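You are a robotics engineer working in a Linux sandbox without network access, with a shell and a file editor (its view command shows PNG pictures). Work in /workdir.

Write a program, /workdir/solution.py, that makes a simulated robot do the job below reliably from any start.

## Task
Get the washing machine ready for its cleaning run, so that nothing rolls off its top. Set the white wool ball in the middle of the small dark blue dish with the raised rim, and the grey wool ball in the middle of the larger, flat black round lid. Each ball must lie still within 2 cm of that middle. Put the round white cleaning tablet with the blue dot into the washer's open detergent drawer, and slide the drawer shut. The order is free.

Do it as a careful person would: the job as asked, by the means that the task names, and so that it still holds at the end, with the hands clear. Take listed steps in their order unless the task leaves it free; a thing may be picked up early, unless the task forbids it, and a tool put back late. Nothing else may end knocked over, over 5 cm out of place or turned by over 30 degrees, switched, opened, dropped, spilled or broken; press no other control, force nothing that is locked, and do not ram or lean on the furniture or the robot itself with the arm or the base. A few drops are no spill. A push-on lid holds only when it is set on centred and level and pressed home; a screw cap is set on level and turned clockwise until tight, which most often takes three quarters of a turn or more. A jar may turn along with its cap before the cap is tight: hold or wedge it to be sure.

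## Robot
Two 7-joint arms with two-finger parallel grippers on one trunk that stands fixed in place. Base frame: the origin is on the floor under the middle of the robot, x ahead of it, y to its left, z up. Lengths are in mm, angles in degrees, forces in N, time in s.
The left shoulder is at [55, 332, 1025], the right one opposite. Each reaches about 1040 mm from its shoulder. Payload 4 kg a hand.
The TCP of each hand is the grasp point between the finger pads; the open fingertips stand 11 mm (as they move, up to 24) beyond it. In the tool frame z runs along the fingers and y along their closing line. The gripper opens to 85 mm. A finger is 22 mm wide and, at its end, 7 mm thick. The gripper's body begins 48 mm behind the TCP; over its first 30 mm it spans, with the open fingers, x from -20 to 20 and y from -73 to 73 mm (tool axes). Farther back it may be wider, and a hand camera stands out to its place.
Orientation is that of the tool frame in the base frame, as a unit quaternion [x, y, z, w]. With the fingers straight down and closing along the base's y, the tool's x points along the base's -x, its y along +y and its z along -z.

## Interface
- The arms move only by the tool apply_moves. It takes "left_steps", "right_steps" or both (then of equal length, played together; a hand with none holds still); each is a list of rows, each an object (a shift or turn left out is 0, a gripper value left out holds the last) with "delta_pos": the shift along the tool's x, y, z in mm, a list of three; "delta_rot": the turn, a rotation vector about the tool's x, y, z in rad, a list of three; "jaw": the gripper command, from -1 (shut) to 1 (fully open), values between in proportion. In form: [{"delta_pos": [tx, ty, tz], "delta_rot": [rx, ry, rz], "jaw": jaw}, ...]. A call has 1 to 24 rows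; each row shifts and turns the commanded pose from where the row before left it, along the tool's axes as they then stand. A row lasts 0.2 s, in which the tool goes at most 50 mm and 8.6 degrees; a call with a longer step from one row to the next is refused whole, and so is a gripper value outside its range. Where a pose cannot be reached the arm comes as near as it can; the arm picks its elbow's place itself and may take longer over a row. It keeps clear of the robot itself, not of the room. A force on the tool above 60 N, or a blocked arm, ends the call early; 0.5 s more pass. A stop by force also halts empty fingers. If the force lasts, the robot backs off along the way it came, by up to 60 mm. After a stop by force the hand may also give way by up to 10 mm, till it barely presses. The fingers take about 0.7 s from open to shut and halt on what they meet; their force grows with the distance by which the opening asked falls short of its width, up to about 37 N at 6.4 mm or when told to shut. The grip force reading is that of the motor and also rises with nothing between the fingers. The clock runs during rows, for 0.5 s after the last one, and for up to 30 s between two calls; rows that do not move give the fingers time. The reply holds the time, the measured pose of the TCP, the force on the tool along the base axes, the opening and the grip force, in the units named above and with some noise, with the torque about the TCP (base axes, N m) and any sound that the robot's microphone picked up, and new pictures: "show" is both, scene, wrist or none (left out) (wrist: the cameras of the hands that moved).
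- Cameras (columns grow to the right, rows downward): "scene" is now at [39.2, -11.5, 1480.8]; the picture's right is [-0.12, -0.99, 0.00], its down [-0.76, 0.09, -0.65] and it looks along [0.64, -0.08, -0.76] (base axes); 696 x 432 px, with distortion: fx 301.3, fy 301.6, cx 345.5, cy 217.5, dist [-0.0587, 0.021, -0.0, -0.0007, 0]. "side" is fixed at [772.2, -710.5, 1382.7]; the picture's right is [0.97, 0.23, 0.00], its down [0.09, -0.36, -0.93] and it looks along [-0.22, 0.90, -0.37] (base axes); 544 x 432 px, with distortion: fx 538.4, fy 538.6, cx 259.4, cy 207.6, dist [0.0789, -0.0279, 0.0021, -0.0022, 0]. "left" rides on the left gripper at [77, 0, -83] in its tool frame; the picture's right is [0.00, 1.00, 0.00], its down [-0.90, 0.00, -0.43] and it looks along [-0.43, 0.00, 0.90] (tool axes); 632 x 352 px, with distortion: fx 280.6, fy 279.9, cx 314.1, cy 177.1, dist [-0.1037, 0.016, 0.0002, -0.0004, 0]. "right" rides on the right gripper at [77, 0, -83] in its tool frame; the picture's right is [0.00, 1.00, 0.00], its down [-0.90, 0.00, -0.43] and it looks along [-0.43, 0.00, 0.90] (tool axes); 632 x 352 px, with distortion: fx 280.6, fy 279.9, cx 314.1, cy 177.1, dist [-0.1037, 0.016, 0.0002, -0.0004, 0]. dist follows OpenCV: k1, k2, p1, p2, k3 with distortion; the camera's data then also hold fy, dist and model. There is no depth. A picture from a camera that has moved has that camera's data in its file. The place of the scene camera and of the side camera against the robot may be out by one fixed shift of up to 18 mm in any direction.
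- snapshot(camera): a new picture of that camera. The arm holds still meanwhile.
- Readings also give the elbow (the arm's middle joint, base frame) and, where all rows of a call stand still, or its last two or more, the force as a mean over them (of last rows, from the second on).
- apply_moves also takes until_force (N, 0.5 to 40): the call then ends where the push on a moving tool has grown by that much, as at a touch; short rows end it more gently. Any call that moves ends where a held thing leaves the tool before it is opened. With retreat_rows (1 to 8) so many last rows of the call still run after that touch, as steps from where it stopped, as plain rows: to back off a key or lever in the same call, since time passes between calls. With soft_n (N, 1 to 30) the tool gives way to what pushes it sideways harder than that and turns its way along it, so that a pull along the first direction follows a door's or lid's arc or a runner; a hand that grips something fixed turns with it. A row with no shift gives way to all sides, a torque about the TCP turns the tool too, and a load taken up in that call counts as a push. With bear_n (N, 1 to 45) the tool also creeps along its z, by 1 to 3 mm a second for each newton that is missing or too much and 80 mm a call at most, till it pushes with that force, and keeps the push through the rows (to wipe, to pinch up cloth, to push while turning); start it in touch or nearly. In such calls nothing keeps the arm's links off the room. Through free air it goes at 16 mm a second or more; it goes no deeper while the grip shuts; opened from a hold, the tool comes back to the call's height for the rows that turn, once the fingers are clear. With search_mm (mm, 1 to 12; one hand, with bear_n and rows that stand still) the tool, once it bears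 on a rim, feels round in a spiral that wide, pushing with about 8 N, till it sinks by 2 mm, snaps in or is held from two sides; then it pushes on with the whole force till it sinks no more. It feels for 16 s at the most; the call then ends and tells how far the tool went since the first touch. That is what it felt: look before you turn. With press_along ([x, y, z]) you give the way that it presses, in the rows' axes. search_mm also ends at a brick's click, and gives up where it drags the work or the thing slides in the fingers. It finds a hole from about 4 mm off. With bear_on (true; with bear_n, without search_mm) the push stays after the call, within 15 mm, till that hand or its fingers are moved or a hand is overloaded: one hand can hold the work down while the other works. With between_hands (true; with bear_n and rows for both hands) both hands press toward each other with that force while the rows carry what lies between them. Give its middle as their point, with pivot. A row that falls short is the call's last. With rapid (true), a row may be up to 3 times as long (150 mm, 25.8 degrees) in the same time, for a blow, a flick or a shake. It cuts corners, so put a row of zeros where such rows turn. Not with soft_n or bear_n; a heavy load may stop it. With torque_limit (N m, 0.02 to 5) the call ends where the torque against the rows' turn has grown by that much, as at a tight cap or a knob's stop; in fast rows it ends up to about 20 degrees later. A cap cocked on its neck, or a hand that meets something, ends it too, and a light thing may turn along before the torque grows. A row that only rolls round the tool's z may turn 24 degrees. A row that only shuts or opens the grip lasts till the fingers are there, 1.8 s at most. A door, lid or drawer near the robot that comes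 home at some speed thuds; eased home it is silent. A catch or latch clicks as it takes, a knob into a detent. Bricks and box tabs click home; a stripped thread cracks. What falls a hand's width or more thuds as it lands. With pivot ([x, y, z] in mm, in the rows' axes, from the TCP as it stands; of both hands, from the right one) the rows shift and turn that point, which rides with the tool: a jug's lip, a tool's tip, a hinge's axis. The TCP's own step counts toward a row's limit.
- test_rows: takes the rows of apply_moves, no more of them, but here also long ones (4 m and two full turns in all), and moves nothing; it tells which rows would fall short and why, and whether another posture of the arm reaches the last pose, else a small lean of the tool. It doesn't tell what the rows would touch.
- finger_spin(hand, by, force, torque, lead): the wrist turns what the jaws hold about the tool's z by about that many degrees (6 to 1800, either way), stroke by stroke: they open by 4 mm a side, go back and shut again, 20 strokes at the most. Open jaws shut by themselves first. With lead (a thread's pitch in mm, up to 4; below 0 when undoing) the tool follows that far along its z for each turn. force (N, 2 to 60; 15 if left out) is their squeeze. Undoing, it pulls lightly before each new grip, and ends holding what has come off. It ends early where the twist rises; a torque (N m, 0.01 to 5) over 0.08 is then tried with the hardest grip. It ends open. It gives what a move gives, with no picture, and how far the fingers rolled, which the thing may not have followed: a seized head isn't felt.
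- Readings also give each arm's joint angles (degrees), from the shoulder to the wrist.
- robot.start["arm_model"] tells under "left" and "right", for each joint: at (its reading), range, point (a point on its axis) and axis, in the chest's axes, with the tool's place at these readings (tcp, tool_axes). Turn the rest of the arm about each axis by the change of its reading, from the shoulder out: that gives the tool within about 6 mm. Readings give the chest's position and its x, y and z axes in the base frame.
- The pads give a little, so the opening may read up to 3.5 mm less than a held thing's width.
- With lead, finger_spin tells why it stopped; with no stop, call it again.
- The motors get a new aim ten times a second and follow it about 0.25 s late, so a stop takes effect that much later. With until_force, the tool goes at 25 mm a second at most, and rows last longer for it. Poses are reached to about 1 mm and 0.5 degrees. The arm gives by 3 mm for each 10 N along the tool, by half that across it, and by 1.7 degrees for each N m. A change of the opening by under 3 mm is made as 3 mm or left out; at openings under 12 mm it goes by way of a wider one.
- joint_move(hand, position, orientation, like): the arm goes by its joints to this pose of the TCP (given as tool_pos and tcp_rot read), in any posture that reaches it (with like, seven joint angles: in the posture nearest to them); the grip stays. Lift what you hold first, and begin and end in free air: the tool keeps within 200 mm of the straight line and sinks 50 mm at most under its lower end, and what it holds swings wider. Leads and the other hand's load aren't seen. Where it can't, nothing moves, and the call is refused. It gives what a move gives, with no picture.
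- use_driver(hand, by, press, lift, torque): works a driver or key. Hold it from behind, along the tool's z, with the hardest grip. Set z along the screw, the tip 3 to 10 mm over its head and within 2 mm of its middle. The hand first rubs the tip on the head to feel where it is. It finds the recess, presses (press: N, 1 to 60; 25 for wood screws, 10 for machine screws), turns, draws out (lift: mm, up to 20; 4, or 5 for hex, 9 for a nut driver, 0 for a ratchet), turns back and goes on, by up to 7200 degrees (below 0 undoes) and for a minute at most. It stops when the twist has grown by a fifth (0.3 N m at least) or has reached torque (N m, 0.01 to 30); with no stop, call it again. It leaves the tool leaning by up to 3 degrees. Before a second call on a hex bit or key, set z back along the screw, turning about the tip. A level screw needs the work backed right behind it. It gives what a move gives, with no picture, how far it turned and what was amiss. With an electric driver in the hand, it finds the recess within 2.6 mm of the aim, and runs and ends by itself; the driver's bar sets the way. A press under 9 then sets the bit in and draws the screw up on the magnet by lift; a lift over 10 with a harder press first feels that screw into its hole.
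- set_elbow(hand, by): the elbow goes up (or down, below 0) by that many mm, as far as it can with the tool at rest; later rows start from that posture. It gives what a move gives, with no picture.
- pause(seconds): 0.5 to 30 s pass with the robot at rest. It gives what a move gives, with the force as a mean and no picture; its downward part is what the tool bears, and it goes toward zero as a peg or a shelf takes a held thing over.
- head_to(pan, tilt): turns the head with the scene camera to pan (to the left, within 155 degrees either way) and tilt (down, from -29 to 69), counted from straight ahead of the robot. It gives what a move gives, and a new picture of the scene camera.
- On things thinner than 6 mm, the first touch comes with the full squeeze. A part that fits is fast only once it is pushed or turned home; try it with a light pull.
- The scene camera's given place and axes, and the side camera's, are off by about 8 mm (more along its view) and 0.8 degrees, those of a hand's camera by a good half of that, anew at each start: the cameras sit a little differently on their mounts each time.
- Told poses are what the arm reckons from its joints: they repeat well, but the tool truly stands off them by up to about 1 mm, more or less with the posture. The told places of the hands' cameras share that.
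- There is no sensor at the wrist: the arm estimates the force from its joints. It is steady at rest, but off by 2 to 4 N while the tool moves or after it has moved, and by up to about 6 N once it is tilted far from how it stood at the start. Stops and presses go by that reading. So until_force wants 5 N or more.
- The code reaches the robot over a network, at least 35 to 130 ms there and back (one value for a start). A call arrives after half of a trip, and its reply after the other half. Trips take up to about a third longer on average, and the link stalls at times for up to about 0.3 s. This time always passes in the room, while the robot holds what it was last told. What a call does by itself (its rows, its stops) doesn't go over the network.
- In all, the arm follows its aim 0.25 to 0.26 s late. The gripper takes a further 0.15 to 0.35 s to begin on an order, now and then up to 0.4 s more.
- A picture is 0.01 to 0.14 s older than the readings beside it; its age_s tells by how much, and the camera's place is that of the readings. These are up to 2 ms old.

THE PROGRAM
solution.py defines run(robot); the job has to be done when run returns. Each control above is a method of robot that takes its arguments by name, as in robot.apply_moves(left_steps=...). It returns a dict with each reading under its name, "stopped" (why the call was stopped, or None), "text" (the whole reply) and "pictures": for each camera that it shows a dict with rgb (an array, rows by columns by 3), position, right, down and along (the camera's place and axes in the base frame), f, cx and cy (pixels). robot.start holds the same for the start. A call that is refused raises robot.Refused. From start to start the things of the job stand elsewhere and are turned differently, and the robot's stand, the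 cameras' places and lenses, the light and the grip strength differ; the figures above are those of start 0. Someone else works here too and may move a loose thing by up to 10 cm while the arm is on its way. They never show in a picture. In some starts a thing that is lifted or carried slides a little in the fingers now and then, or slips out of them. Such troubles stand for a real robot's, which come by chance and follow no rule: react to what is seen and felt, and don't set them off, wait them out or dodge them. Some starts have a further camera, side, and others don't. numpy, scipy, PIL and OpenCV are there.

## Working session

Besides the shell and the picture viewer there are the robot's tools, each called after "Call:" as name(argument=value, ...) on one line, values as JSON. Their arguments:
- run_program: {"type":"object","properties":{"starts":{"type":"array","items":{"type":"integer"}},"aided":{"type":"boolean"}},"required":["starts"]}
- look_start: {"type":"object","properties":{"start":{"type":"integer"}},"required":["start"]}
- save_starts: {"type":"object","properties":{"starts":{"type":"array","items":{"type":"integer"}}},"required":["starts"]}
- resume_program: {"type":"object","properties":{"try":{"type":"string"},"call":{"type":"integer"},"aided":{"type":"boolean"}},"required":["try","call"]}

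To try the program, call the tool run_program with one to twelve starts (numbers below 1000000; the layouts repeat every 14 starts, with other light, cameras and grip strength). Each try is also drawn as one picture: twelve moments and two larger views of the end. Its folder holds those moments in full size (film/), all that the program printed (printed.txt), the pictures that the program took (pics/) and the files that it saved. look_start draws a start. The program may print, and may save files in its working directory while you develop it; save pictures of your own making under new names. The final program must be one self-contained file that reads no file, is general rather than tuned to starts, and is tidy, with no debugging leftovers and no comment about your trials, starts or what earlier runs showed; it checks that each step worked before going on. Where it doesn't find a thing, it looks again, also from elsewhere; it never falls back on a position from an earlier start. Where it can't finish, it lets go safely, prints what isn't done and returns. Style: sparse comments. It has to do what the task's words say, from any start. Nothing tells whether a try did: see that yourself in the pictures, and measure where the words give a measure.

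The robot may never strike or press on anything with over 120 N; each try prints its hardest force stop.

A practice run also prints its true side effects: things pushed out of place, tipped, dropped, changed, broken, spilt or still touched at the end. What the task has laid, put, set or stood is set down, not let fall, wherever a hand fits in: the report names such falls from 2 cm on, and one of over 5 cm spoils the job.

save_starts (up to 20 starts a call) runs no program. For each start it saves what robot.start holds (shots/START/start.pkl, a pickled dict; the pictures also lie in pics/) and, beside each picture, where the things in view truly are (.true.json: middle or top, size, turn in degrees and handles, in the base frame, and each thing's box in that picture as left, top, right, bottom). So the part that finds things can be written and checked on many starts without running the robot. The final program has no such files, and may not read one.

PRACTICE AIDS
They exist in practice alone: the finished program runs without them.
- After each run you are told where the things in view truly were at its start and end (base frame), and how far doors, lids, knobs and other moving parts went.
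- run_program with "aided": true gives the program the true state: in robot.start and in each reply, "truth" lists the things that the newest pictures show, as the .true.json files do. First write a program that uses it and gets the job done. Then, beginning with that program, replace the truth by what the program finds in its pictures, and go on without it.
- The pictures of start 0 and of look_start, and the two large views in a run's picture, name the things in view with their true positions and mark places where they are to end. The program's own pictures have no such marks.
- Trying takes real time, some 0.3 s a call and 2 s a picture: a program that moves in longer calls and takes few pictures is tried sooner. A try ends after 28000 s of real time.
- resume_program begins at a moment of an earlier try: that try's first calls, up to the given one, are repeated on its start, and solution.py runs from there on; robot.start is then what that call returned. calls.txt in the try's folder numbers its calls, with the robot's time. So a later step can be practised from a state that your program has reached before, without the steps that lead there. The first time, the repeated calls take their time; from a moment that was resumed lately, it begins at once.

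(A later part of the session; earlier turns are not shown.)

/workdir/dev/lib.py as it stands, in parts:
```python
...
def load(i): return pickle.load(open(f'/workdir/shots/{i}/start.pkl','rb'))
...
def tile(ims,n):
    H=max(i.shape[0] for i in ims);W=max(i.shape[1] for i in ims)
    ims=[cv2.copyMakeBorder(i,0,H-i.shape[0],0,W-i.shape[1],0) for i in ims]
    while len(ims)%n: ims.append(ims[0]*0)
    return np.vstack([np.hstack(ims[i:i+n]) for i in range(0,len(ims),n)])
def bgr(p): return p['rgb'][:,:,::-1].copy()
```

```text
truly, at the start (base frame, mm): dryer ball middle [803.0, -101.0, 1003.0], turned -45.0 degrees; soap coaster middle [560.0, -34.0, 979.0], turned 4.0 degrees; dryer ball middle [779.0, 229.0, 1003.0], turned -130.0 degrees; black lid middle [626.0, 199.0, 976.0], turned -175.0 degrees; washer cleaning tablet middle [556.0, -167.0, 979.0], turned -73.0 degrees; detergent drawer top [470.0, 177.0, 868.0], turned 0.0 degrees; detergent drawer middle [395.0, 177.0, 894.0], slid to 125.0 (shut 0.0, open 170.0); wash program dial middle [441.0, -57.0, 911.0], turned to 50.0 degrees (shut 0.0, open 200.0); stain spray trigger middle [701.0, -150.0, 1150.0], turned to -0.0 degrees (shut 0.0, open 20.0); washer power button middle [439.0, -217.0, 881.0], slid to -0.0 (shut 0.0, open 4.0); stain spray middle [690.0, -180.0, 1083.0], turned -110.0 degrees; washer start button middle [439.0, -282.0, 881.0], slid to -0.0 (shut 0.0, open 4.0)
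truly, at the end (base frame, mm): dryer ball middle [803.0, -101.0, 1003.0], turned -45.0 degrees; soap coaster middle [560.0, -34.0, 979.0], turned 4.0 degrees; dryer ball middle [779.0, 229.0, 1003.0], turned -130.0 degrees; black lid middle [626.0, 199.0, 976.0], turned -175.0 degrees; washer cleaning tablet middle [556.0, -167.0, 979.0], turned -73.0 degrees; detergent drawer top [470.0, 177.0, 868.0], turned 0.0 degrees; detergent drawer middle [395.0, 177.0, 894.0], slid to 125.0 (shut 0.0, open 170.0); stain spray middle [690.0, -180.0, 1083.0], turned -110.0 degrees; stain spray trigger middle [701.0, -150.0, 1150.0], turned to -0.0 degrees (shut 0.0, open 20.0); white pressing cloth middle [736.0, -302.0, 995.0], its own corners [[705.0, -461.0, 937.0], [802.0, -311.0, 970.0], [815.0, -156.0, 971.0], [594.0, -234.0, 971.0]], 51% lying open; washer start button middle [439.0, -282.0, 881.0], slid to -0.0 (shut 0.0, open 4.0); washer power button middle [439.0, -217.0, 881.0], slid to -0.0 (shut 0.0, open 4.0); bleach jug middle [859.0, -321.0, 1090.0], turned -55.0 degrees; wash program dial middle [441.0, -57.0, 911.0], turned to 50.0 degrees (shut 0.0, open 200.0); softener bottle middle [985.0, -315.0, 1105.0], turned -60.0 degrees
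truly, parts that move: detergent drawer slides from 0 (shut) to 170 (open) mm: 125 at the start, 125 to 125 on the way, 125 at the end; wash program dial turns from 0 (shut) to 200 (open) degrees: 50 at the start, 50 to 50 on the way, 50 at the end; stain spray trigger turns from 0 (shut) to 20 (open) degrees: -0 at the start, -0 to -0 on the way, -0 at the end; washer power button slides from 0 (shut) to 4 (open) mm: -0 at the start, -0 to -0 on the way, -0 at the end; washer start button slides from 0 (shut) to 4 (open) mm: -0 at the start, -0 to -0 on the way, -0 at the end
drawer [3.5370e+02 1.7660e+02 1.1295e+03 3.4600e+01 2.0000e-01 1.0000e-01] [ -8.4 -22.4 -36.4 113.3   4.   54.5 -31. ] [106.52218808]
top0 [ 574.4    6.5 1235.2   58.1  -15.6  -15.1] [ -1.8  13.4 -57.9  91.6  67.2  44.7 -70.4] [35.48244869]
top1 [ 575.6  -52.7 1234.9   57.8  -15.5  -15.1] [ 12.4  20.5 -54.7  83.9  73.6  54.5 -74.4] [42.61902487]
top2 [ 594.5  -22.7 1290.8   58.   -15.8  -15.1] [  5.1  19.1 -59.2  76.1  65.8  55.8 -61.2] [58.12265814]
top3 [ 575.4  -83.1 1289.1   57.8  -15.2  -14.7] [ 20.   23.7 -54.8  69.8  71.8  64.1 -66. ] [67.25611543]
tab [ 5.445e+02 -3.027e+02  1.128e+03  9.500e+00 -2.000e-01  1.199e+02] [ 10.6  16.6  10.1  72.6  -2.5  81.7 118.9] [103.31482135]

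start 18: the program ran to its end; ended at 33 s after 18 calls; force stops 0; side effects: none; picture: runs/003_start18/film.png
truly, at the start (base frame, mm): dryer ball middle [892.0, -153.0, 1003.0], turned 80.0 degrees; soap coaster middle [520.0, -77.0, 979.0], turned -169.0 degrees; dryer ball middle [813.0, 120.0, 1003.0], turned -78.0 degrees; black lid middle [557.0, 217.0, 976.0], turned -75.0 degrees; washer cleaning tablet middle [543.0, -344.0, 979.0], turned -150.0 degrees; detergent drawer top [470.0, 177.0, 868.0], turned 0.0 degrees; detergent drawer middle [395.0, 177.0, 894.0], slid to 125.0 (shut 0.0, open 170.0); wash program dial middle [441.0, -57.0, 911.0], turned to 50.0 degrees (shut 0.0, open 200.0); washer power button middle [439.0, -217.0, 881.0], slid to -0.0 (shut 0.0, open 4.0); stain spray trigger middle [701.0, -150.0, 1150.0], turned to -0.0 degrees (shut 0.0, open 20.0); stain spray middle [690.0, -180.0, 1083.0], turned -110.0 degrees; washer start button middle [439.0, -282.0, 881.0], slid to -0.0 (shut 0.0, open 4.0)
truly, at the end (base frame, mm): dryer ball middle [892.0, -153.0, 1003.0], turned 80.0 degrees; soap coaster middle [520.0, -77.0, 979.0], turned -169.0 degrees; dryer ball middle [813.0, 120.0, 1003.0], turned -78.0 degrees; black lid middle [557.0, 217.0, 976.0], turned -75.0 degrees; washer cleaning tablet middle [543.0, -344.0, 979.0], turned -150.0 degrees; detergent drawer top [470.0, 177.0, 868.0], turned 0.0 degrees; detergent drawer middle [395.0, 177.0, 894.0], slid to 125.0 (shut 0.0, open 170.0); stain spray middle [690.0, -180.0, 1083.0], turned -110.0 degrees; stain spray trigger middle [701.0, -150.0, 1150.0], turned to -0.0 degrees (shut 0.0, open 20.0); white pressing cloth middle [736.0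, -302.0, 995.0], its own corners [[705.0, -461.0, 937.0], [802.0, -311.0, 970.0], [815.0, -156.0, 971.0], [594.0, -234.0, 971.0]], 51% lying open; washer start button middle [439.0, -282.0, 881.0], slid to -0.0 (shut 0.0, open 4.0); washer power button middle [439.0, -217.0, 881.0], slid to -0.0 (shut 0.0, open 4.0); bleach jug middle [859.0, -321.0, 1090.0], turned -55.0 degrees; wash program dial middle [441.0, -57.0, 911.0], turned to 50.0 degrees (shut 0.0, open 200.0); softener bottle middle [985.0, -315.0, 1105.0], turned -60.0 degrees
truly, parts that move: detergent drawer slides from 0 (shut) to 170 (open) mm: 125 at the start, 125 to 125 on the way, 125 at the end; wash program dial turns from 0 (shut) to 200 (open) degrees: 50 at the start, 50 to 50 on the way, 50 at the end; washer power button slides from 0 (shut) to 4 (open) mm: -0 at the start, -0 to -0 on the way, -0 at the end; stain spray trigger turns from 0 (shut) to 20 (open) degrees: -0 at the start, -0 to -0 on the way, -0 at the end; washer start button slides from 0 (shut) to 4 (open) mm: -0 at the start, -0 to -0 on the way, -0 at the end
drawer [3.5460e+02 1.7770e+02 1.1265e+03 3.5000e+01 8.0000e-01 0.0000e+00] [ -9.3 -22.7 -37.5 114.    4.6  53.7 -31.4] [105.54904079]
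top0 [ 573.9    7.6 1237.5   57.8  -16.1  -15. ] [ -2.6  13.  -58.   91.4  65.7  43.9 -69.3] [36.36822012]
top1 [ 575.6  -53.5 1233.3   57.9  -15.3  -14.9] [ 12.9  20.5 -54.1  84.   73.7  54.5 -74.8] [42.40967957]
top2 [ 595.   -22.7 1290.3   58.   -15.6  -15. ] [  5.5  19.1 -58.7  76.1  66.   55.8 -61.5] [58.10440597]
top3 [ 574.7  -83.4 1289.8   58.   -15.3  -14.9] [ 19.9  23.5 -54.7  70.   71.7  63.8 -65.9] [66.48897467]
tab [ 5.452e+02 -3.026e+02  1.128e+03  9.300e+00 -1.000e-01  1.202e+02] [ 10.5  16.7  10.3  72.5  -2.8  81.8 119.4] [102.84453726]

start 19: the program ran to its end; ended at 35 s after 18 calls; force stops 0; side effects: none; picture: runs/003_start19/film.png
truly, at the start (base frame, mm): dryer ball middle [959.0, -5.0, 1003.0], turned -90.0 degrees; soap coaster middle [578.0, -68.0, 979.0], turned 2.0 degrees; dryer ball middle [790.0, 238.0, 1003.0], turned 165.0 degrees; black lid middle [615.0, 178.0, 976.0], turned -160.0 degrees; washer cleaning tablet middle [594.0, -351.0, 979.0], turned -85.0 degrees; detergent drawer top [520.0, 177.0, 868.0], turned 0.0 degrees; detergent drawer middle [445.0, 177.0, 894.0], slid to 125.0 (shut 0.0, open 170.0); wash program dial middle [491.0, -57.0, 911.0], turned to 50.0 degrees (shut 0.0, open 200.0); washer power button middle [489.0, -217.0, 881.0], slid to -0.0 (shut 0.0, open 4.0); washer start button middle [489.0, -282.0, 881.0], slid to -0.0 (shut 0.0, open 4.0); stain spray trigger middle [751.0, -150.0, 1150.0], turned to -0.0 degrees (shut 0.0, open 20.0); stain spray middle [740.0, -180.0, 1083.0], turned -110.0 degrees
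truly, at the end (base frame, mm): dryer ball middle [959.0, -5.0, 1003.0], turned -90.0 degrees; soap coaster middle [578.0, -68.0, 979.0], turned 2.0 degrees; dryer ball middle [790.0, 238.0, 1003.0], turned 165.0 degrees; black lid middle [615.0, 178.0, 976.0], turned -160.0 degrees; washer cleaning tablet middle [594.0, -351.0, 979.0], turned -85.0 degrees; detergent drawer top [520.0, 177.0, 868.0], turned 0.0 degrees; detergent drawer middle [445.0, 177.0, 894.0], slid to 125.0 (shut 0.0, open 170.0); stain spray middle [740.0, -180.0, 1083.0], turned -110.0 degrees; stain spray trigger middle [751.0, -150.0, 1150.0], turned to -0.0 degrees (shut 0.0, open 20.0); white pressing cloth middle [786.0, -302.0, 995.0], its own corners [[755.0, -461.0, 937.0], [852.0, -311.0, 970.0], [865.0, -156.0, 971.0], [644.0, -234.0, 971.0]], 51% lying open; washer start button middle [489.0, -282.0, 881.0], slid to -0.0 (shut 0.0, open 4.0); washer power button middle [489.0, -217.0, 881.0], slid to -0.0 (shut 0.0, open 4.0); bleach jug middle [909.0, -321.0, 1090.0], turned -55.0 degrees; wash program dial middle [491.0, -57.0, 911.0], turned to 50.0 degrees (shut 0.0, open 200.0); softener bottle middle [1035.0, -315.0, 1105.0], turned -60.0 degrees
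truly, parts that move: detergent drawer slides from 0 (shut) to 170 (open) mm: 125 at the start, 125 to 125 on the way, 125 at the end; wash program dial turns from 0 (shut) to 200 (open) degrees: 50 at the start, 50 to 50 on the way, 50 at the end; washer power button slides from 0 (shut) to 4 (open) mm: -0 at the start, -0 to -0 on the way, -0 at the end; washer start button slides from 0 (shut) to 4 (open) mm: -0 at the start, -0 to -0 on the way, -0 at the end; stain spray trigger turns from 0 (shut) to 20 (open) degrees: -0 at the start, -0 to -0 on the way, -0 at the end
drawer [4.0580e+02 1.7760e+02 1.1279e+03 3.4700e+01 2.0000e-01 0.0000e+00] [-14.  -15.  -40.6 110.1   8.   50.7 -31.7] [93.62304281]
top0 [ 624.3    5.9 1235.1   57.8  -15.4  -15.1] [  2.2  18.5 -52.   85.1  66.9  43.9 -65.3] [36.70399029]
top1 [ 624.4  -52.  1235.    58.4  -15.5  -15.2] [ 14.4  23.8 -48.5  78.6  72.7  50.9 -69.7] [40.82432454]
top2 [ 645.2  -23.3 1291.1   58.   -15.7  -14.7] [  8.4  23.6 -53.5  69.3  65.   54.  -56.3] [59.35476376]
top3 [ 625.1  -83.2 1289.3   57.8  -15.3  -14.8] [ 21.2  27.3 -49.6  63.3  69.7  61.  -59.9] [67.68116013]
tab [ 5.9450e+02 -3.0220e+02  1.1309e+03  1.0100e+01  1.0000e-01  1.2010e+02] [  5.8  23.4   4.6  62.1  -1.6  84.5 118.4] [94.9098449]

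start 20: the program ran to its end; ended at 31 s after 18 calls; force stops 0; side effects: none; picture: runs/003_start20/film.png
truly, at the start (base frame, mm): dryer ball middle [867.0, 171.0, 1003.0], turned -86.0 degrees; soap coaster middle [579.0, -1.0, 979.0], turned 101.0 degrees; dryer ball middle [802.0, 282.0, 1003.0], turned -115.0 degrees; black lid middle [610.0, 259.0, 976.0], turned 112.0 degrees; washer cleaning tablet middle [609.0, -293.0, 979.0], turned -65.0 degrees; detergent drawer top [520.0, 227.0, 868.0], turned 0.0 degrees; detergent drawer middle [445.0, 227.0, 894.0], slid to 125.0 (shut 0.0, open 170.0); wash program dial middle [491.0, -7.0, 911.0], turned to 50.0 degrees (shut 0.0, open 200.0); washer power button middle [489.0, -167.0, 881.0], slid to -0.0 (shut 0.0, open 4.0); washer start button middle [489.0, -232.0, 881.0], slid to -0.0 (shut 0.0, open 4.0); stain spray trigger middle [751.0, -100.0, 1150.0], turned to -0.0 degrees (shut 0.0, open 20.0); stain spray middle [740.0, -130.0, 1083.0], turned -110.0 degrees
truly, at the end (base frame, mm): dryer ball middle [867.0, 171.0, 1003.0], turned -86.0 degrees; soap coaster middle [579.0, -1.0, 979.0], turned 101.0 degrees; dryer ball middle [802.0, 282.0, 1003.0], turned -115.0 degrees; black lid middle [610.0, 259.0, 976.0], turned 112.0 degrees; washer cleaning tablet middle [609.0, -293.0, 979.0], turned -65.0 degrees; detergent drawer top [520.0, 227.0, 868.0], turned 0.0 degrees; detergent drawer middle [445.0, 227.0, 894.0], slid to 125.0 (shut 0.0, open 170.0); stain spray middle [740.0, -130.0, 1083.0], turned -110.0 degrees; stain spray trigger middle [751.0, -100.0, 1150.0], turned to -0.0 degrees (shut 0.0, open 20.0); white pressing cloth middle [786.0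, -252.0, 995.0], its own corners [[755.0, -411.0, 937.0], [852.0, -261.0, 970.0], [865.0, -106.0, 971.0], [644.0, -184.0, 971.0]], 51% lying open; washer start button middle [489.0, -232.0, 881.0], slid to -0.0 (shut 0.0, open 4.0); washer power button middle [489.0, -167.0, 881.0], slid to -0.0 (shut 0.0, open 4.0); bleach jug middle [909.0, -271.0, 1090.0], turned -55.0 degrees; wash program dial middle [491.0, -7.0, 911.0], turned to 50.0 degrees (shut 0.0, open 200.0); softener bottle middle [1035.0, -265.0, 1105.0], turned -60.0 degrees
truly, parts that move: detergent drawer slides from 0 (shut) to 170 (open) mm: 125 at the start, 125 to 125 on the way, 125 at the end; wash program dial turns from 0 (shut) to 200 (open) degrees: 50 at the start, 50 to 50 on the way, 50 at the end; washer power button slides from 0 (shut) to 4 (open) mm: -0 at the start, -0 to -0 on the way, -0 at the end; washer start button slides from 0 (shut) to 4 (open) mm: -0 at the start, -0 to -0 on the way, -0 at the end; stain spray trigger turns from 0 (shut) to 20 (open) degrees: -0 at the start, -0 to -0 on the way, -0 at the end
drawer [ 4.0340e+02  2.2560e+02  1.1286e+03  3.4800e+01  2.0000e-01 -2.0000e-01] [ -5.6 -17.5 -24.8 113.6   5.7  49.6 -22.5] [90.00760968]
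top0 [ 623.8   56.  1237.6   57.9  -15.7  -15.3] [  1.9  10.6 -38.3  90.3  51.2  31.9 -53.3] [32.76049894]
top1 [ 626.2   -1.8 1235.1   58.5  -15.4  -14.8] [ 14.   15.9 -35.6  85.1  61.4  39.3 -63.9] [34.8124264]
top2 [ 644.5   27.2 1290.2   57.9  -15.5  -14.9] [  7.   15.5 -39.5  75.5  48.9  43.3 -47. ] [54.69965215]
top3 [ 624.8  -32.6 1290.    57.9  -15.7  -15.1] [ 17.4  19.  -39.4  71.4  57.4  50.5 -55.2] [59.62189141]
tab [ 594.4 -252.  1131.1   10.2   -0.   120. ] [ 15.2  24.2  10.9  60.9  -3.5  85.1 114.3] [93.10342267]

start 21: the program ran to its end; ended at 31 s after 17 calls; force stops 0; side effects: none; picture: runs/003_start21/film.png
truly, at the start (base frame, mm): dryer ball middle [924.0, -170.0, 1003.0], turned -77.0 degrees; soap coaster middle [800.0, -30.0, 979.0], turned -114.0 degrees; dryer ball middle [797.0, 141.0, 1003.0], turned -98.0 degrees; black lid middle [539.0, 185.0, 976.0], turned -3.0 degrees; washer cleaning tablet middle [565.0, -62.0, 979.0], turned -42.0 degrees; detergent drawer top [470.0, 177.0, 868.0], turned 0.0 degrees; detergent drawer middle [395.0, 177.0, 894.0], slid to 125.0 (shut 0.0, open 170.0); washer start button middle [439.0, -282.0, 881.0], slid to -0.0 (shut 0.0, open 4.0); wash program dial middle [441.0, -57.0, 911.0], turned to 50.0 degrees (shut 0.0, open 200.0)
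truly, at the end (base frame, mm): dryer ball middle [924.0, -170.0, 1003.0], turned -77.0 degrees; soap coaster middle [800.0, -30.0, 979.0], turned -114.0 degrees; dryer ball middle [797.0, 141.0, 1003.0], turned -98.0 degrees; black lid middle [539.0, 185.0, 976.0], turned -3.0 degrees; washer cleaning tablet middle [565.0, -62.0, 979.0], turned -42.0 degrees; detergent drawer top [470.0, 177.0, 868.0], turned 0.0 degrees; detergent drawer middle [395.0, 177.0, 894.0], slid to 125.0 (shut 0.0, open 170.0); stain spray middle [690.0, -180.0, 1083.0], turned -110.0 degrees; stain spray trigger middle [701.0, -150.0, 1150.0], turned to -0.0 degrees (shut 0.0, open 20.0); white pressing cloth middle [736.0, -302.0, 995.0], its own corners [[705.0, -461.0, 937.0], [802.0, -311.0, 970.0], [815.0, -156.0, 971.0], [594.0, -234.0, 971.0]], 51% lying open; washer start button middle [439.0, -282.0, 881.0], slid to -0.0 (shut 0.0, open 4.0); washer power button middle [439.0, -217.0, 881.0], slid to -0.0 (shut 0.0, open 4.0); bleach jug middle [859.0, -321.0, 1090.0], turned -55.0 degrees; wash program dial middle [441.0, -57.0, 911.0], turned to 50.0 degrees (shut 0.0, open 200.0); softener bottle middle [985.0, -315.0, 1105.0], turned -60.0 degrees
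truly, parts that move: detergent drawer slides from 0 (shut) to 170 (open) mm: 125 at the start, 125 to 125 on the way, 125 at the end; washer start button slides from 0 (shut) to 4 (open) mm: -0 at the start, -0 to -0 on the way, -0 at the end; wash program dial turns from 0 (shut) to 200 (open) degrees: 50 at the start, 50 to 50 on the way, 50 at the end; stain spray trigger turns from 0 (shut) to 20 (open) degrees: -0 at the start, -0 to -0 on the way, -0 at the end; washer power button slides from 0 (shut) to 4 (open) mm: -0 at the start, -0 to -0 on the way, -0 at the end
drawer [ 3.5380e+02  1.7620e+02  1.1287e+03  3.4900e+01  1.0000e-01 -1.0000e-01] [-26.1 -29.1 -41.7 113.7 -10.9  54.9 -14. ] [105.48727645]
top0 [ 575.1    7.7 1235.9   57.7  -15.3  -15. ] [ -81.1  -19.1 -102.1   91.    -8.6   25.8  -11.7] [37.29331736]
top1 [ 575.1  -52.9 1234.9   58.4  -15.7  -14.8] [ -83.8  -26.3 -105.    84.5  -12.5   28.6  -15.1] [40.47175119]
top2 [ 595.   -23.3 1290.9   57.7  -15.6  -15.3] [ -90.5  -22.3 -107.5   75.6  -13.    37.5   -9.5] [59.45047199]
top3 [ 575.2  -82.8 1290.1   57.9  -15.4  -15.1] [ -87.9  -28.5 -105.8   69.9  -14.2   41.7  -15.4] [66.73784452]
tab [ 5.4640e+02 -3.0410e+02  1.1318e+03  1.0100e+01 -2.0000e-01  1.1990e+02] [ 20.9  16.8  25.5  72.9  -7.6  81.8 123.3] [103.90335541]

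start 22: the program ran to its end; ended at 33 s after 18 calls; force stops 0; side effects: none; picture: runs/003_start22/film.png
truly, at the start (base frame, mm): dryer ball middle [861.0, -34.0, 1003.0], turned 146.0 degrees; soap coaster middle [713.0, -45.0, 979.0], turned -1.0 degrees; dryer ball middle [778.0, 254.0, 1003.0], turned 92.0 degrees; black lid middle [618.0, 165.0, 976.0], turned -108.0 degrees; washer cleaning tablet middle [596.0, -317.0, 979.0], turned 66.0 degrees; detergent drawer top [520.0, 177.0, 868.0], turned 0.0 degrees; detergent drawer middle [445.0, 177.0, 894.0], slid to 125.0 (shut 0.0, open 170.0); wash program dial middle [491.0, -57.0, 911.0], turned to 50.0 degrees (shut 0.0, open 200.0); washer power button middle [489.0, -217.0, 881.0], slid to -0.0 (shut 0.0, open 4.0); washer start button middle [489.0, -282.0, 881.0], slid to -0.0 (shut 0.0, open 4.0); stain spray middle [740.0, -180.0, 1083.0], turned -110.0 degrees
truly, at the end (base frame, mm): dryer ball middle [861.0, -34.0, 1003.0], turned 146.0 degrees; soap coaster middle [713.0, -45.0, 979.0], turned -1.0 degrees; dryer ball middle [778.0, 254.0, 1003.0], turned 92.0 degrees; black lid middle [618.0, 165.0, 976.0], turned -108.0 degrees; washer cleaning tablet middle [596.0, -317.0, 979.0], turned 66.0 degrees; detergent drawer top [520.0, 177.0, 868.0], turned 0.0 degrees; detergent drawer middle [445.0, 177.0, 894.0], slid to 125.0 (shut 0.0, open 170.0); stain spray middle [740.0, -180.0, 1083.0], turned -110.0 degrees; stain spray trigger middle [751.0, -150.0, 1150.0], turned to -0.0 degrees (shut 0.0, open 20.0); white pressing cloth middle [786.0, -302.0, 995.0], its own corners [[755.0, -461.0, 937.0], [852.0, -311.0, 970.0], [865.0, -156.0, 971.0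], [644.0, -234.0, 971.0]], 51% lying open; washer start button middle [489.0, -282.0, 881.0], slid to -0.0 (shut 0.0, open 4.0); washer power button middle [489.0, -217.0, 881.0], slid to -0.0 (shut 0.0, open 4.0); bleach jug middle [909.0, -321.0, 1090.0], turned -55.0 degrees; wash program dial middle [491.0, -57.0, 911.0], turned to 50.0 degrees (shut 0.0, open 200.0); softener bottle middle [1035.0, -315.0, 1105.0], turned -60.0 degrees
truly, parts that move: detergent drawer slides from 0 (shut) to 170 (open) mm: 125 at the start, 125 to 125 on the way, 125 at the end; wash program dial turns from 0 (shut) to 200 (open) degrees: 50 at the start, 50 to 50 on the way, 50 at the end; washer power button slides from 0 (shut) to 4 (open) mm: -0 at the start, -0 to -0 on the way, -0 at the end; washer start button slides from 0 (shut) to 4 (open) mm: -0 at the start, -0 to -0 on the way, -0 at the end; stain spray trigger turns from 0 (shut) to 20 (open) degrees: -0 at the start, -0 to -0 on the way, -0 at the end
drawer [4.0530e+02 1.7660e+02 1.1303e+03 3.4900e+01 1.0000e-01 0.0000e+00] [ -7.5 -14.  -36.5 110.   11.1  51.3 -35.1] [94.10976662]
top0 [ 624.8    6.1 1235.5   57.9  -15.7  -15. ] [  6.   16.8 -45.3  85.5  63.5  41.  -64. ] [35.71660991]
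top1 [ 624.1  -52.8 1234.9   58.   -15.7  -15. ] [ 17.3  22.4 -42.9  78.5  69.   48.5 -68.4] [41.76633072]
top2 [ 644.   -23.6 1289.9   58.1  -15.4  -15.3] [ 12.4  21.6 -45.6  69.7  60.6  51.4 -54.3] [58.94701818]
top3 [ 626.1  -83.2 1290.5   58.   -15.1  -14.9] [ 23.6  26.1 -44.5  63.2  66.6  59.2 -58.9] [67.55234543]
tab [ 5.952e+02 -3.022e+02  1.129e+03  1.000e+01 -2.000e-01  1.199e+02] [  7.3  23.6   7.   62.2  -2.5  84.4 118.9] [94.79166627]

start 23: the program ran to its end; ended at 33 s after 18 calls; force stops 0; side effects: none; picture: runs/003_start23/film.png
truly, at the start (base frame, mm): dryer ball middle [858.0, 135.0, 1003.0], turned 150.0 degrees; soap coaster middle [547.0, -28.0, 979.0], turned 173.0 degrees; dryer ball middle [783.0, 259.0, 1003.0], turned -135.0 degrees; black lid middle [578.0, 212.0, 976.0], turned 145.0 degrees; washer cleaning tablet middle [545.0, -212.0, 979.0], turned -109.0 degrees; detergent drawer top [470.0, 227.0, 868.0], turned 0.0 degrees; detergent drawer middle [395.0, 227.0, 894.0], slid to 125.0 (shut 0.0, open 170.0); stain spray trigger middle [701.0, -100.0, 1150.0], turned to -0.0 degrees (shut 0.0, open 20.0); wash program dial middle [441.0, -7.0, 911.0], turned to 50.0 degrees (shut 0.0, open 200.0); stain spray middle [690.0, -130.0, 1083.0], turned -110.0 degrees; washer power button middle [439.0, -167.0, 881.0], slid to -0.0 (shut 0.0, open 4.0); washer start button middle [439.0, -232.0, 881.0], slid to -0.0 (shut 0.0, open 4.0)
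truly, at the end (base frame, mm): dryer ball middle [858.0, 135.0, 1003.0], turned 150.0 degrees; soap coaster middle [547.0, -28.0, 979.0], turned 173.0 degrees; dryer ball middle [783.0, 259.0, 1003.0], turned -135.0 degrees; black lid middle [578.0, 212.0, 976.0], turned 145.0 degrees; washer cleaning tablet middle [545.0, -212.0, 979.0], turned -109.0 degrees; detergent drawer top [470.0, 227.0, 868.0], turned 0.0 degrees; detergent drawer middle [395.0, 227.0, 894.0], slid to 125.0 (shut 0.0, open 170.0); stain spray middle [690.0, -130.0, 1083.0], turned -110.0 degrees; stain spray trigger middle [701.0, -100.0, 1150.0], turned to -0.0 degrees (shut 0.0, open 20.0); white pressing cloth middle [736.0, -252.0, 995.0], its own corners [[705.0, -411.0, 937.0], [802.0, -261.0, 970.0], [815.0, -106.0, 971.0], [594.0, -184.0, 971.0]], 51% lying open; washer start button middle [439.0, -232.0, 881.0], slid to -0.0 (shut 0.0, open 4.0); washer power button middle [439.0, -167.0, 881.0], slid to -0.0 (shut 0.0, open 4.0); bleach jug middle [859.0, -271.0, 1090.0], turned -55.0 degrees; wash program dial middle [441.0, -7.0, 911.0], turned to 50.0 degrees (shut 0.0, open 200.0); softener bottle middle [985.0, -265.0, 1105.0], turned -60.0 degrees
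truly, parts that move: detergent drawer slides from 0 (shut) to 170 (open) mm: 125 at the start, 125 to 125 on the way, 125 at the end; stain spray trigger turns from 0 (shut) to 20 (open) degrees: -0 at the start, -0 to -0 on the way, -0 at the end; wash program dial turns from 0 (shut) to 200 (open) degrees: 50 at the start, 50 to 50 on the way, 50 at the end; washer power button slides from 0 (shut) to 4 (open) mm: -0 at the start, -0 to -0 on the way, -0 at the end; washer start button slides from 0 (shut) to 4 (open) mm: -0 at the start, -0 to -0 on the way, -0 at the end
drawer [ 3.5320e+02  2.2720e+02  1.1283e+03  3.4700e+01  4.0000e-01 -4.0000e-01] [  3.2 -24.  -20.3 117.2   7.   53.8 -26.4] [101.80986049]
top0 [ 575.    58.3 1237.2   58.2  -15.8  -14.7] [ -1.3   4.3 -42.1  96.8  50.1  31.3 -56.7] [31.53162833]
top1 [ 574.4   -3.8 1234.9   58.1  -15.5  -15. ] [ 11.1  11.5 -42.7  90.6  62.9  42.3 -68.9] [36.34591897]
top2 [ 595.1   26.8 1289.1   57.7  -15.3  -15. ] [  3.5  10.2 -44.7  81.8  49.3  44.1 -51. ] [54.58213749]
top3 [ 575.7  -33.5 1290.7   58.   -15.5  -15. ] [ 16.7  14.6 -43.4  77.3  59.   52.6 -60.5] [59.93340303]
tab [ 5.4450e+02 -2.5280e+02  1.1276e+03  9.9000e+00 -4.0000e-01  1.2000e+02] [ 22.2  17.2  17.4  72.3  -3.7  81.4 114.3] [104.09061343]

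start 24: the program ran to its end; ended at 34 s after 18 calls; force stops 0; side effects: none; picture: runs/003_start24/film.png
truly, at the start (base frame, mm): dryer ball middle [911.0, -30.0, 1003.0], turned -68.0 degrees; soap coaster middle [616.0, -55.0, 979.0], turned -180.0 degrees; dryer ball middle [889.0, 120.0, 1003.0], turned -153.0 degrees; black lid middle [648.0, 142.0, 976.0], turned -150.0 degrees; washer cleaning tablet middle [569.0, -212.0, 979.0], turned 157.0 degrees; detergent drawer top [520.0, 127.0, 868.0], turned 0.0 degrees; detergent drawer middle [445.0, 127.0, 894.0], slid to 125.0 (shut 0.0, open 170.0); wash program dial middle [491.0, -107.0, 911.0], turned to 50.0 degrees (shut 0.0, open 200.0); washer power button middle [489.0, -267.0, 881.0], slid to -0.0 (shut 0.0, open 4.0); washer start button middle [489.0, -332.0, 881.0], slid to -0.0 (shut 0.0, open 4.0); stain spray trigger middle [751.0, -200.0, 1150.0], turned to -0.0 degrees (shut 0.0, open 20.0); stain spray middle [740.0, -230.0, 1083.0], turned -110.0 degrees
truly, at the end (base frame, mm): dryer ball middle [911.0, -30.0, 1003.0], turned -68.0 degrees; soap coaster middle [616.0, -55.0, 979.0], turned -180.0 degrees; dryer ball middle [889.0, 120.0, 1003.0], turned -153.0 degrees; black lid middle [648.0, 142.0, 976.0], turned -150.0 degrees; washer cleaning tablet middle [569.0, -212.0, 979.0], turned 157.0 degrees; detergent drawer top [520.0, 127.0, 868.0], turned 0.0 degrees; detergent drawer middle [445.0, 127.0, 894.0], slid to 125.0 (shut 0.0, open 170.0); stain spray middle [740.0, -230.0, 1083.0], turned -110.0 degrees; stain spray trigger middle [751.0, -200.0, 1150.0], turned to -0.0 degrees (shut 0.0, open 20.0); white pressing cloth middle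 [786.0, -352.0, 995.0], its own corners [[755.0, -511.0, 937.0], [852.0, -361.0, 970.0], [865.0, -206.0, 971.0], [644.0, -284.0, 971.0]], 51% lying open; washer start button middle [489.0, -332.0, 881.0], slid to -0.0 (shut 0.0, open 4.0); washer power button middle [489.0, -267.0, 881.0], slid to -0.0 (shut 0.0, open 4.0); bleach jug middle [909.0, -371.0, 1090.0], turned -55.0 degrees; wash program dial middle [491.0, -107.0, 911.0], turned to 50.0 degrees (shut 0.0, open 200.0); softener bottle middle [1035.0, -365.0, 1105.0], turned -60.0 degrees
truly, parts that move: detergent drawer slides from 0 (shut) to 170 (open) mm: 125 at the start, 125 to 125 on the way, 125 at the end; wash program dial turns from 0 (shut) to 200 (open) degrees: 50 at the start, 50 to 50 on the way, 50 at the end; washer power button slides from 0 (shut) to 4 (open) mm: -0 at the start, -0 to -0 on the way, -0 at the end; washer start button slides from 0 (shut) to 4 (open) mm: -0 at the start, -0 to -0 on the way, -0 at the end; stain spray trigger turns from 0 (shut) to 20 (open) degrees: -0 at the start, -0 to -0 on the way, -0 at the end
drawer [4.0520e+02 1.2650e+02 1.1305e+03 3.4700e+01 2.0000e-01 2.0000e-01] [ 13.2  -6.2 -32.3 105.8  25.4  56.9 -56. ] [99.33215411]
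top0 [ 624.9  -43.9 1236.1   58.1  -15.7  -15.5] [ 23.5  19.2 -30.7  79.7  62.   43.5 -64.6] [40.91784323]
top1 [ 625.9 -102.2 1235.8   58.3  -15.3  -14.6] [ 32.2  25.4 -29.3  70.9  65.3  50.1 -67.1] [49.21118643]
top2 [ 644.3  -73.1 1289.7   57.6  -15.5  -14.8] [ 27.2  24.4 -32.3  62.4  57.2  53.4 -53.7] [67.25239278]
top3 [ 624.9 -132.7 1289.9   58.1  -15.8  -15. ] [ 37.1  28.9 -29.9  55.4  61.4  59.  -57. ] [74.48339395]
tab [ 5.9430e+02 -3.5210e+02  1.1297e+03  1.0300e+01 -1.0000e-01  1.2020e+02] [  1.4  23.1   7.2  62.8  -3.6  84.  125.2] [96.28212422]

start 25: the program ran to its end; ended at 32 s after 18 calls; force stops 0; side effects: none; picture: runs/003_start25/film.png
truly, at the start (base frame, mm): dryer ball middle [974.0, -77.0, 1003.0], turned 83.0 degrees; soap coaster middle [806.0, -83.0, 979.0], turned 176.0 degrees; dryer ball middle [759.0, 187.0, 1003.0], turned -16.0 degrees; black lid middle [597.0, 158.0, 976.0], turned -130.0 degrees; washer cleaning tablet middle [536.0, -351.0, 979.0], turned -126.0 degrees; detergent drawer top [470.0, 177.0, 868.0], turned 0.0 degrees; detergent drawer middle [395.0, 177.0, 894.0], slid to 125.0 (shut 0.0, open 170.0); wash program dial middle [441.0, -57.0, 911.0], turned to 50.0 degrees (shut 0.0, open 200.0); washer power button middle [439.0, -217.0, 881.0], slid to -0.0 (shut 0.0, open 4.0); stain spray trigger middle [701.0, -150.0, 1150.0], turned to -0.0 degrees (shut 0.0, open 20.0); stain spray middle [690.0, -180.0, 1083.0], turned -110.0 degrees; washer start button middle [439.0, -282.0, 881.0], slid to -0.0 (shut 0.0, open 4.0)
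truly, at the end (base frame, mm): dryer ball middle [974.0, -77.0, 1003.0], turned 83.0 degrees; soap coaster middle [806.0, -83.0, 979.0], turned 176.0 degrees; dryer ball middle [759.0, 187.0, 1003.0], turned -16.0 degrees; black lid middle [597.0, 158.0, 976.0], turned -130.0 degrees; washer cleaning tablet middle [536.0, -351.0, 979.0], turned -126.0 degrees; detergent drawer top [470.0, 177.0, 868.0], turned 0.0 degrees; detergent drawer middle [395.0, 177.0, 894.0], slid to 125.0 (shut 0.0, open 170.0); stain spray middle [690.0, -180.0, 1083.0], turned -110.0 degrees; stain spray trigger middle [701.0, -150.0, 1150.0], turned to -0.0 degrees (shut 0.0, open 20.0); white pressing cloth middle [736.0, -302.0, 995.0], its own corners [[705.0, -461.0, 937.0], [802.0, -311.0, 970.0], [815.0, -156.0, 971.0], [594.0, -234.0, 971.0]], 51% lying open; washer start button middle [439.0, -282.0, 881.0], slid to -0.0 (shut 0.0, open 4.0); washer power button middle [439.0, -217.0, 881.0], slid to -0.0 (shut 0.0, open 4.0); bleach jug middle [859.0, -321.0, 1090.0], turned -55.0 degrees; wash program dial middle [441.0, -57.0, 911.0], turned to 50.0 degrees (shut 0.0, open 200.0); softener bottle middle [985.0, -315.0, 1105.0], turned -60.0 degrees
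truly, parts that move: detergent drawer slides from 0 (shut) to 170 (open) mm: 125 at the start, 125 to 125 on the way, 125 at the end; wash program dial turns from 0 (shut) to 200 (open) degrees: 50 at the start, 50 to 50 on the way, 50 at the end; washer power button slides from 0 (shut) to 4 (open) mm: -0 at the start, -0 to -0 on the way, -0 at the end; stain spray trigger turns from 0 (shut) to 20 (open) degrees: -0 at the start, -0 to -0 on the way, -0 at the end; washer start button slides from 0 (shut) to 4 (open) mm: -0 at the start, -0 to -0 on the way, -0 at the end
drawer [3.5480e+02 1.7630e+02 1.1285e+03 3.4800e+01 2.0000e-01 2.0000e-01] [ -4.4 -21.3 -34.8 113.6   7.1  54.2 -34.7] [105.55085221]
top0 [ 573.2    4.2 1235.9   57.8  -15.7  -15.5] [  0.6  12.8 -54.9  91.1  65.5  44.2 -69. ] [36.79947365]
top1 [ 575.9  -51.7 1234.3   58.   -15.2  -14.9] [ 14.1  19.8 -51.9  84.1  72.7  53.7 -74.4] [42.38360812]
top2 [ 594.3  -22.3 1290.3   58.2  -16.   -15. ] [  5.9  18.  -56.4  76.9  64.4  53.8 -61.2] [56.61344918]
top3 [ 575.8  -82.1 1289.7   58.2  -15.2  -14.9] [ 20.8  22.9 -52.5  70.1  70.6  62.9 -65.6] [65.86050672]
tab [ 5.4530e+02 -3.0160e+02  1.1285e+03  9.9000e+00 -3.0000e-01  1.2030e+02] [ 10.3  16.2   9.4  73.1  -2.1  80.9 119. ] [104.89870831]
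```

```bash
cd /workdir/dev; cat >> lib.py <<'E'
def runlog(pat):
    return {int(f.split('start')[1].split('/')[0]):pickle.load(open(f,'rb')) for f in sorted(glob.glob(f'/workdir/runs/{pat}_start*/log.pkl'))}
E
python3 - <<'E'
from lib import *
R=runlog('003');ims=[]
for s in (14,21,25):
    for e in R[s]:
        if e['tag'] in('drawer','top0','top3','tab'):
            im=bgr(e['pic']);cv2.putText(im,f"{s} {e['tag']}",(5,20),0,.7,(0,255,0),2);ims.append(im)
ims=[ims[i] for i in (0,4,8,1,5,9,2,6,10,3,7,11)]
cv2.imwrite('m0.png',cv2.resize(tile(ims,3),None,fx=.8,fy=.8,interpolation=cv2.INTER_AREA))
E
```

```text
(no output)
```

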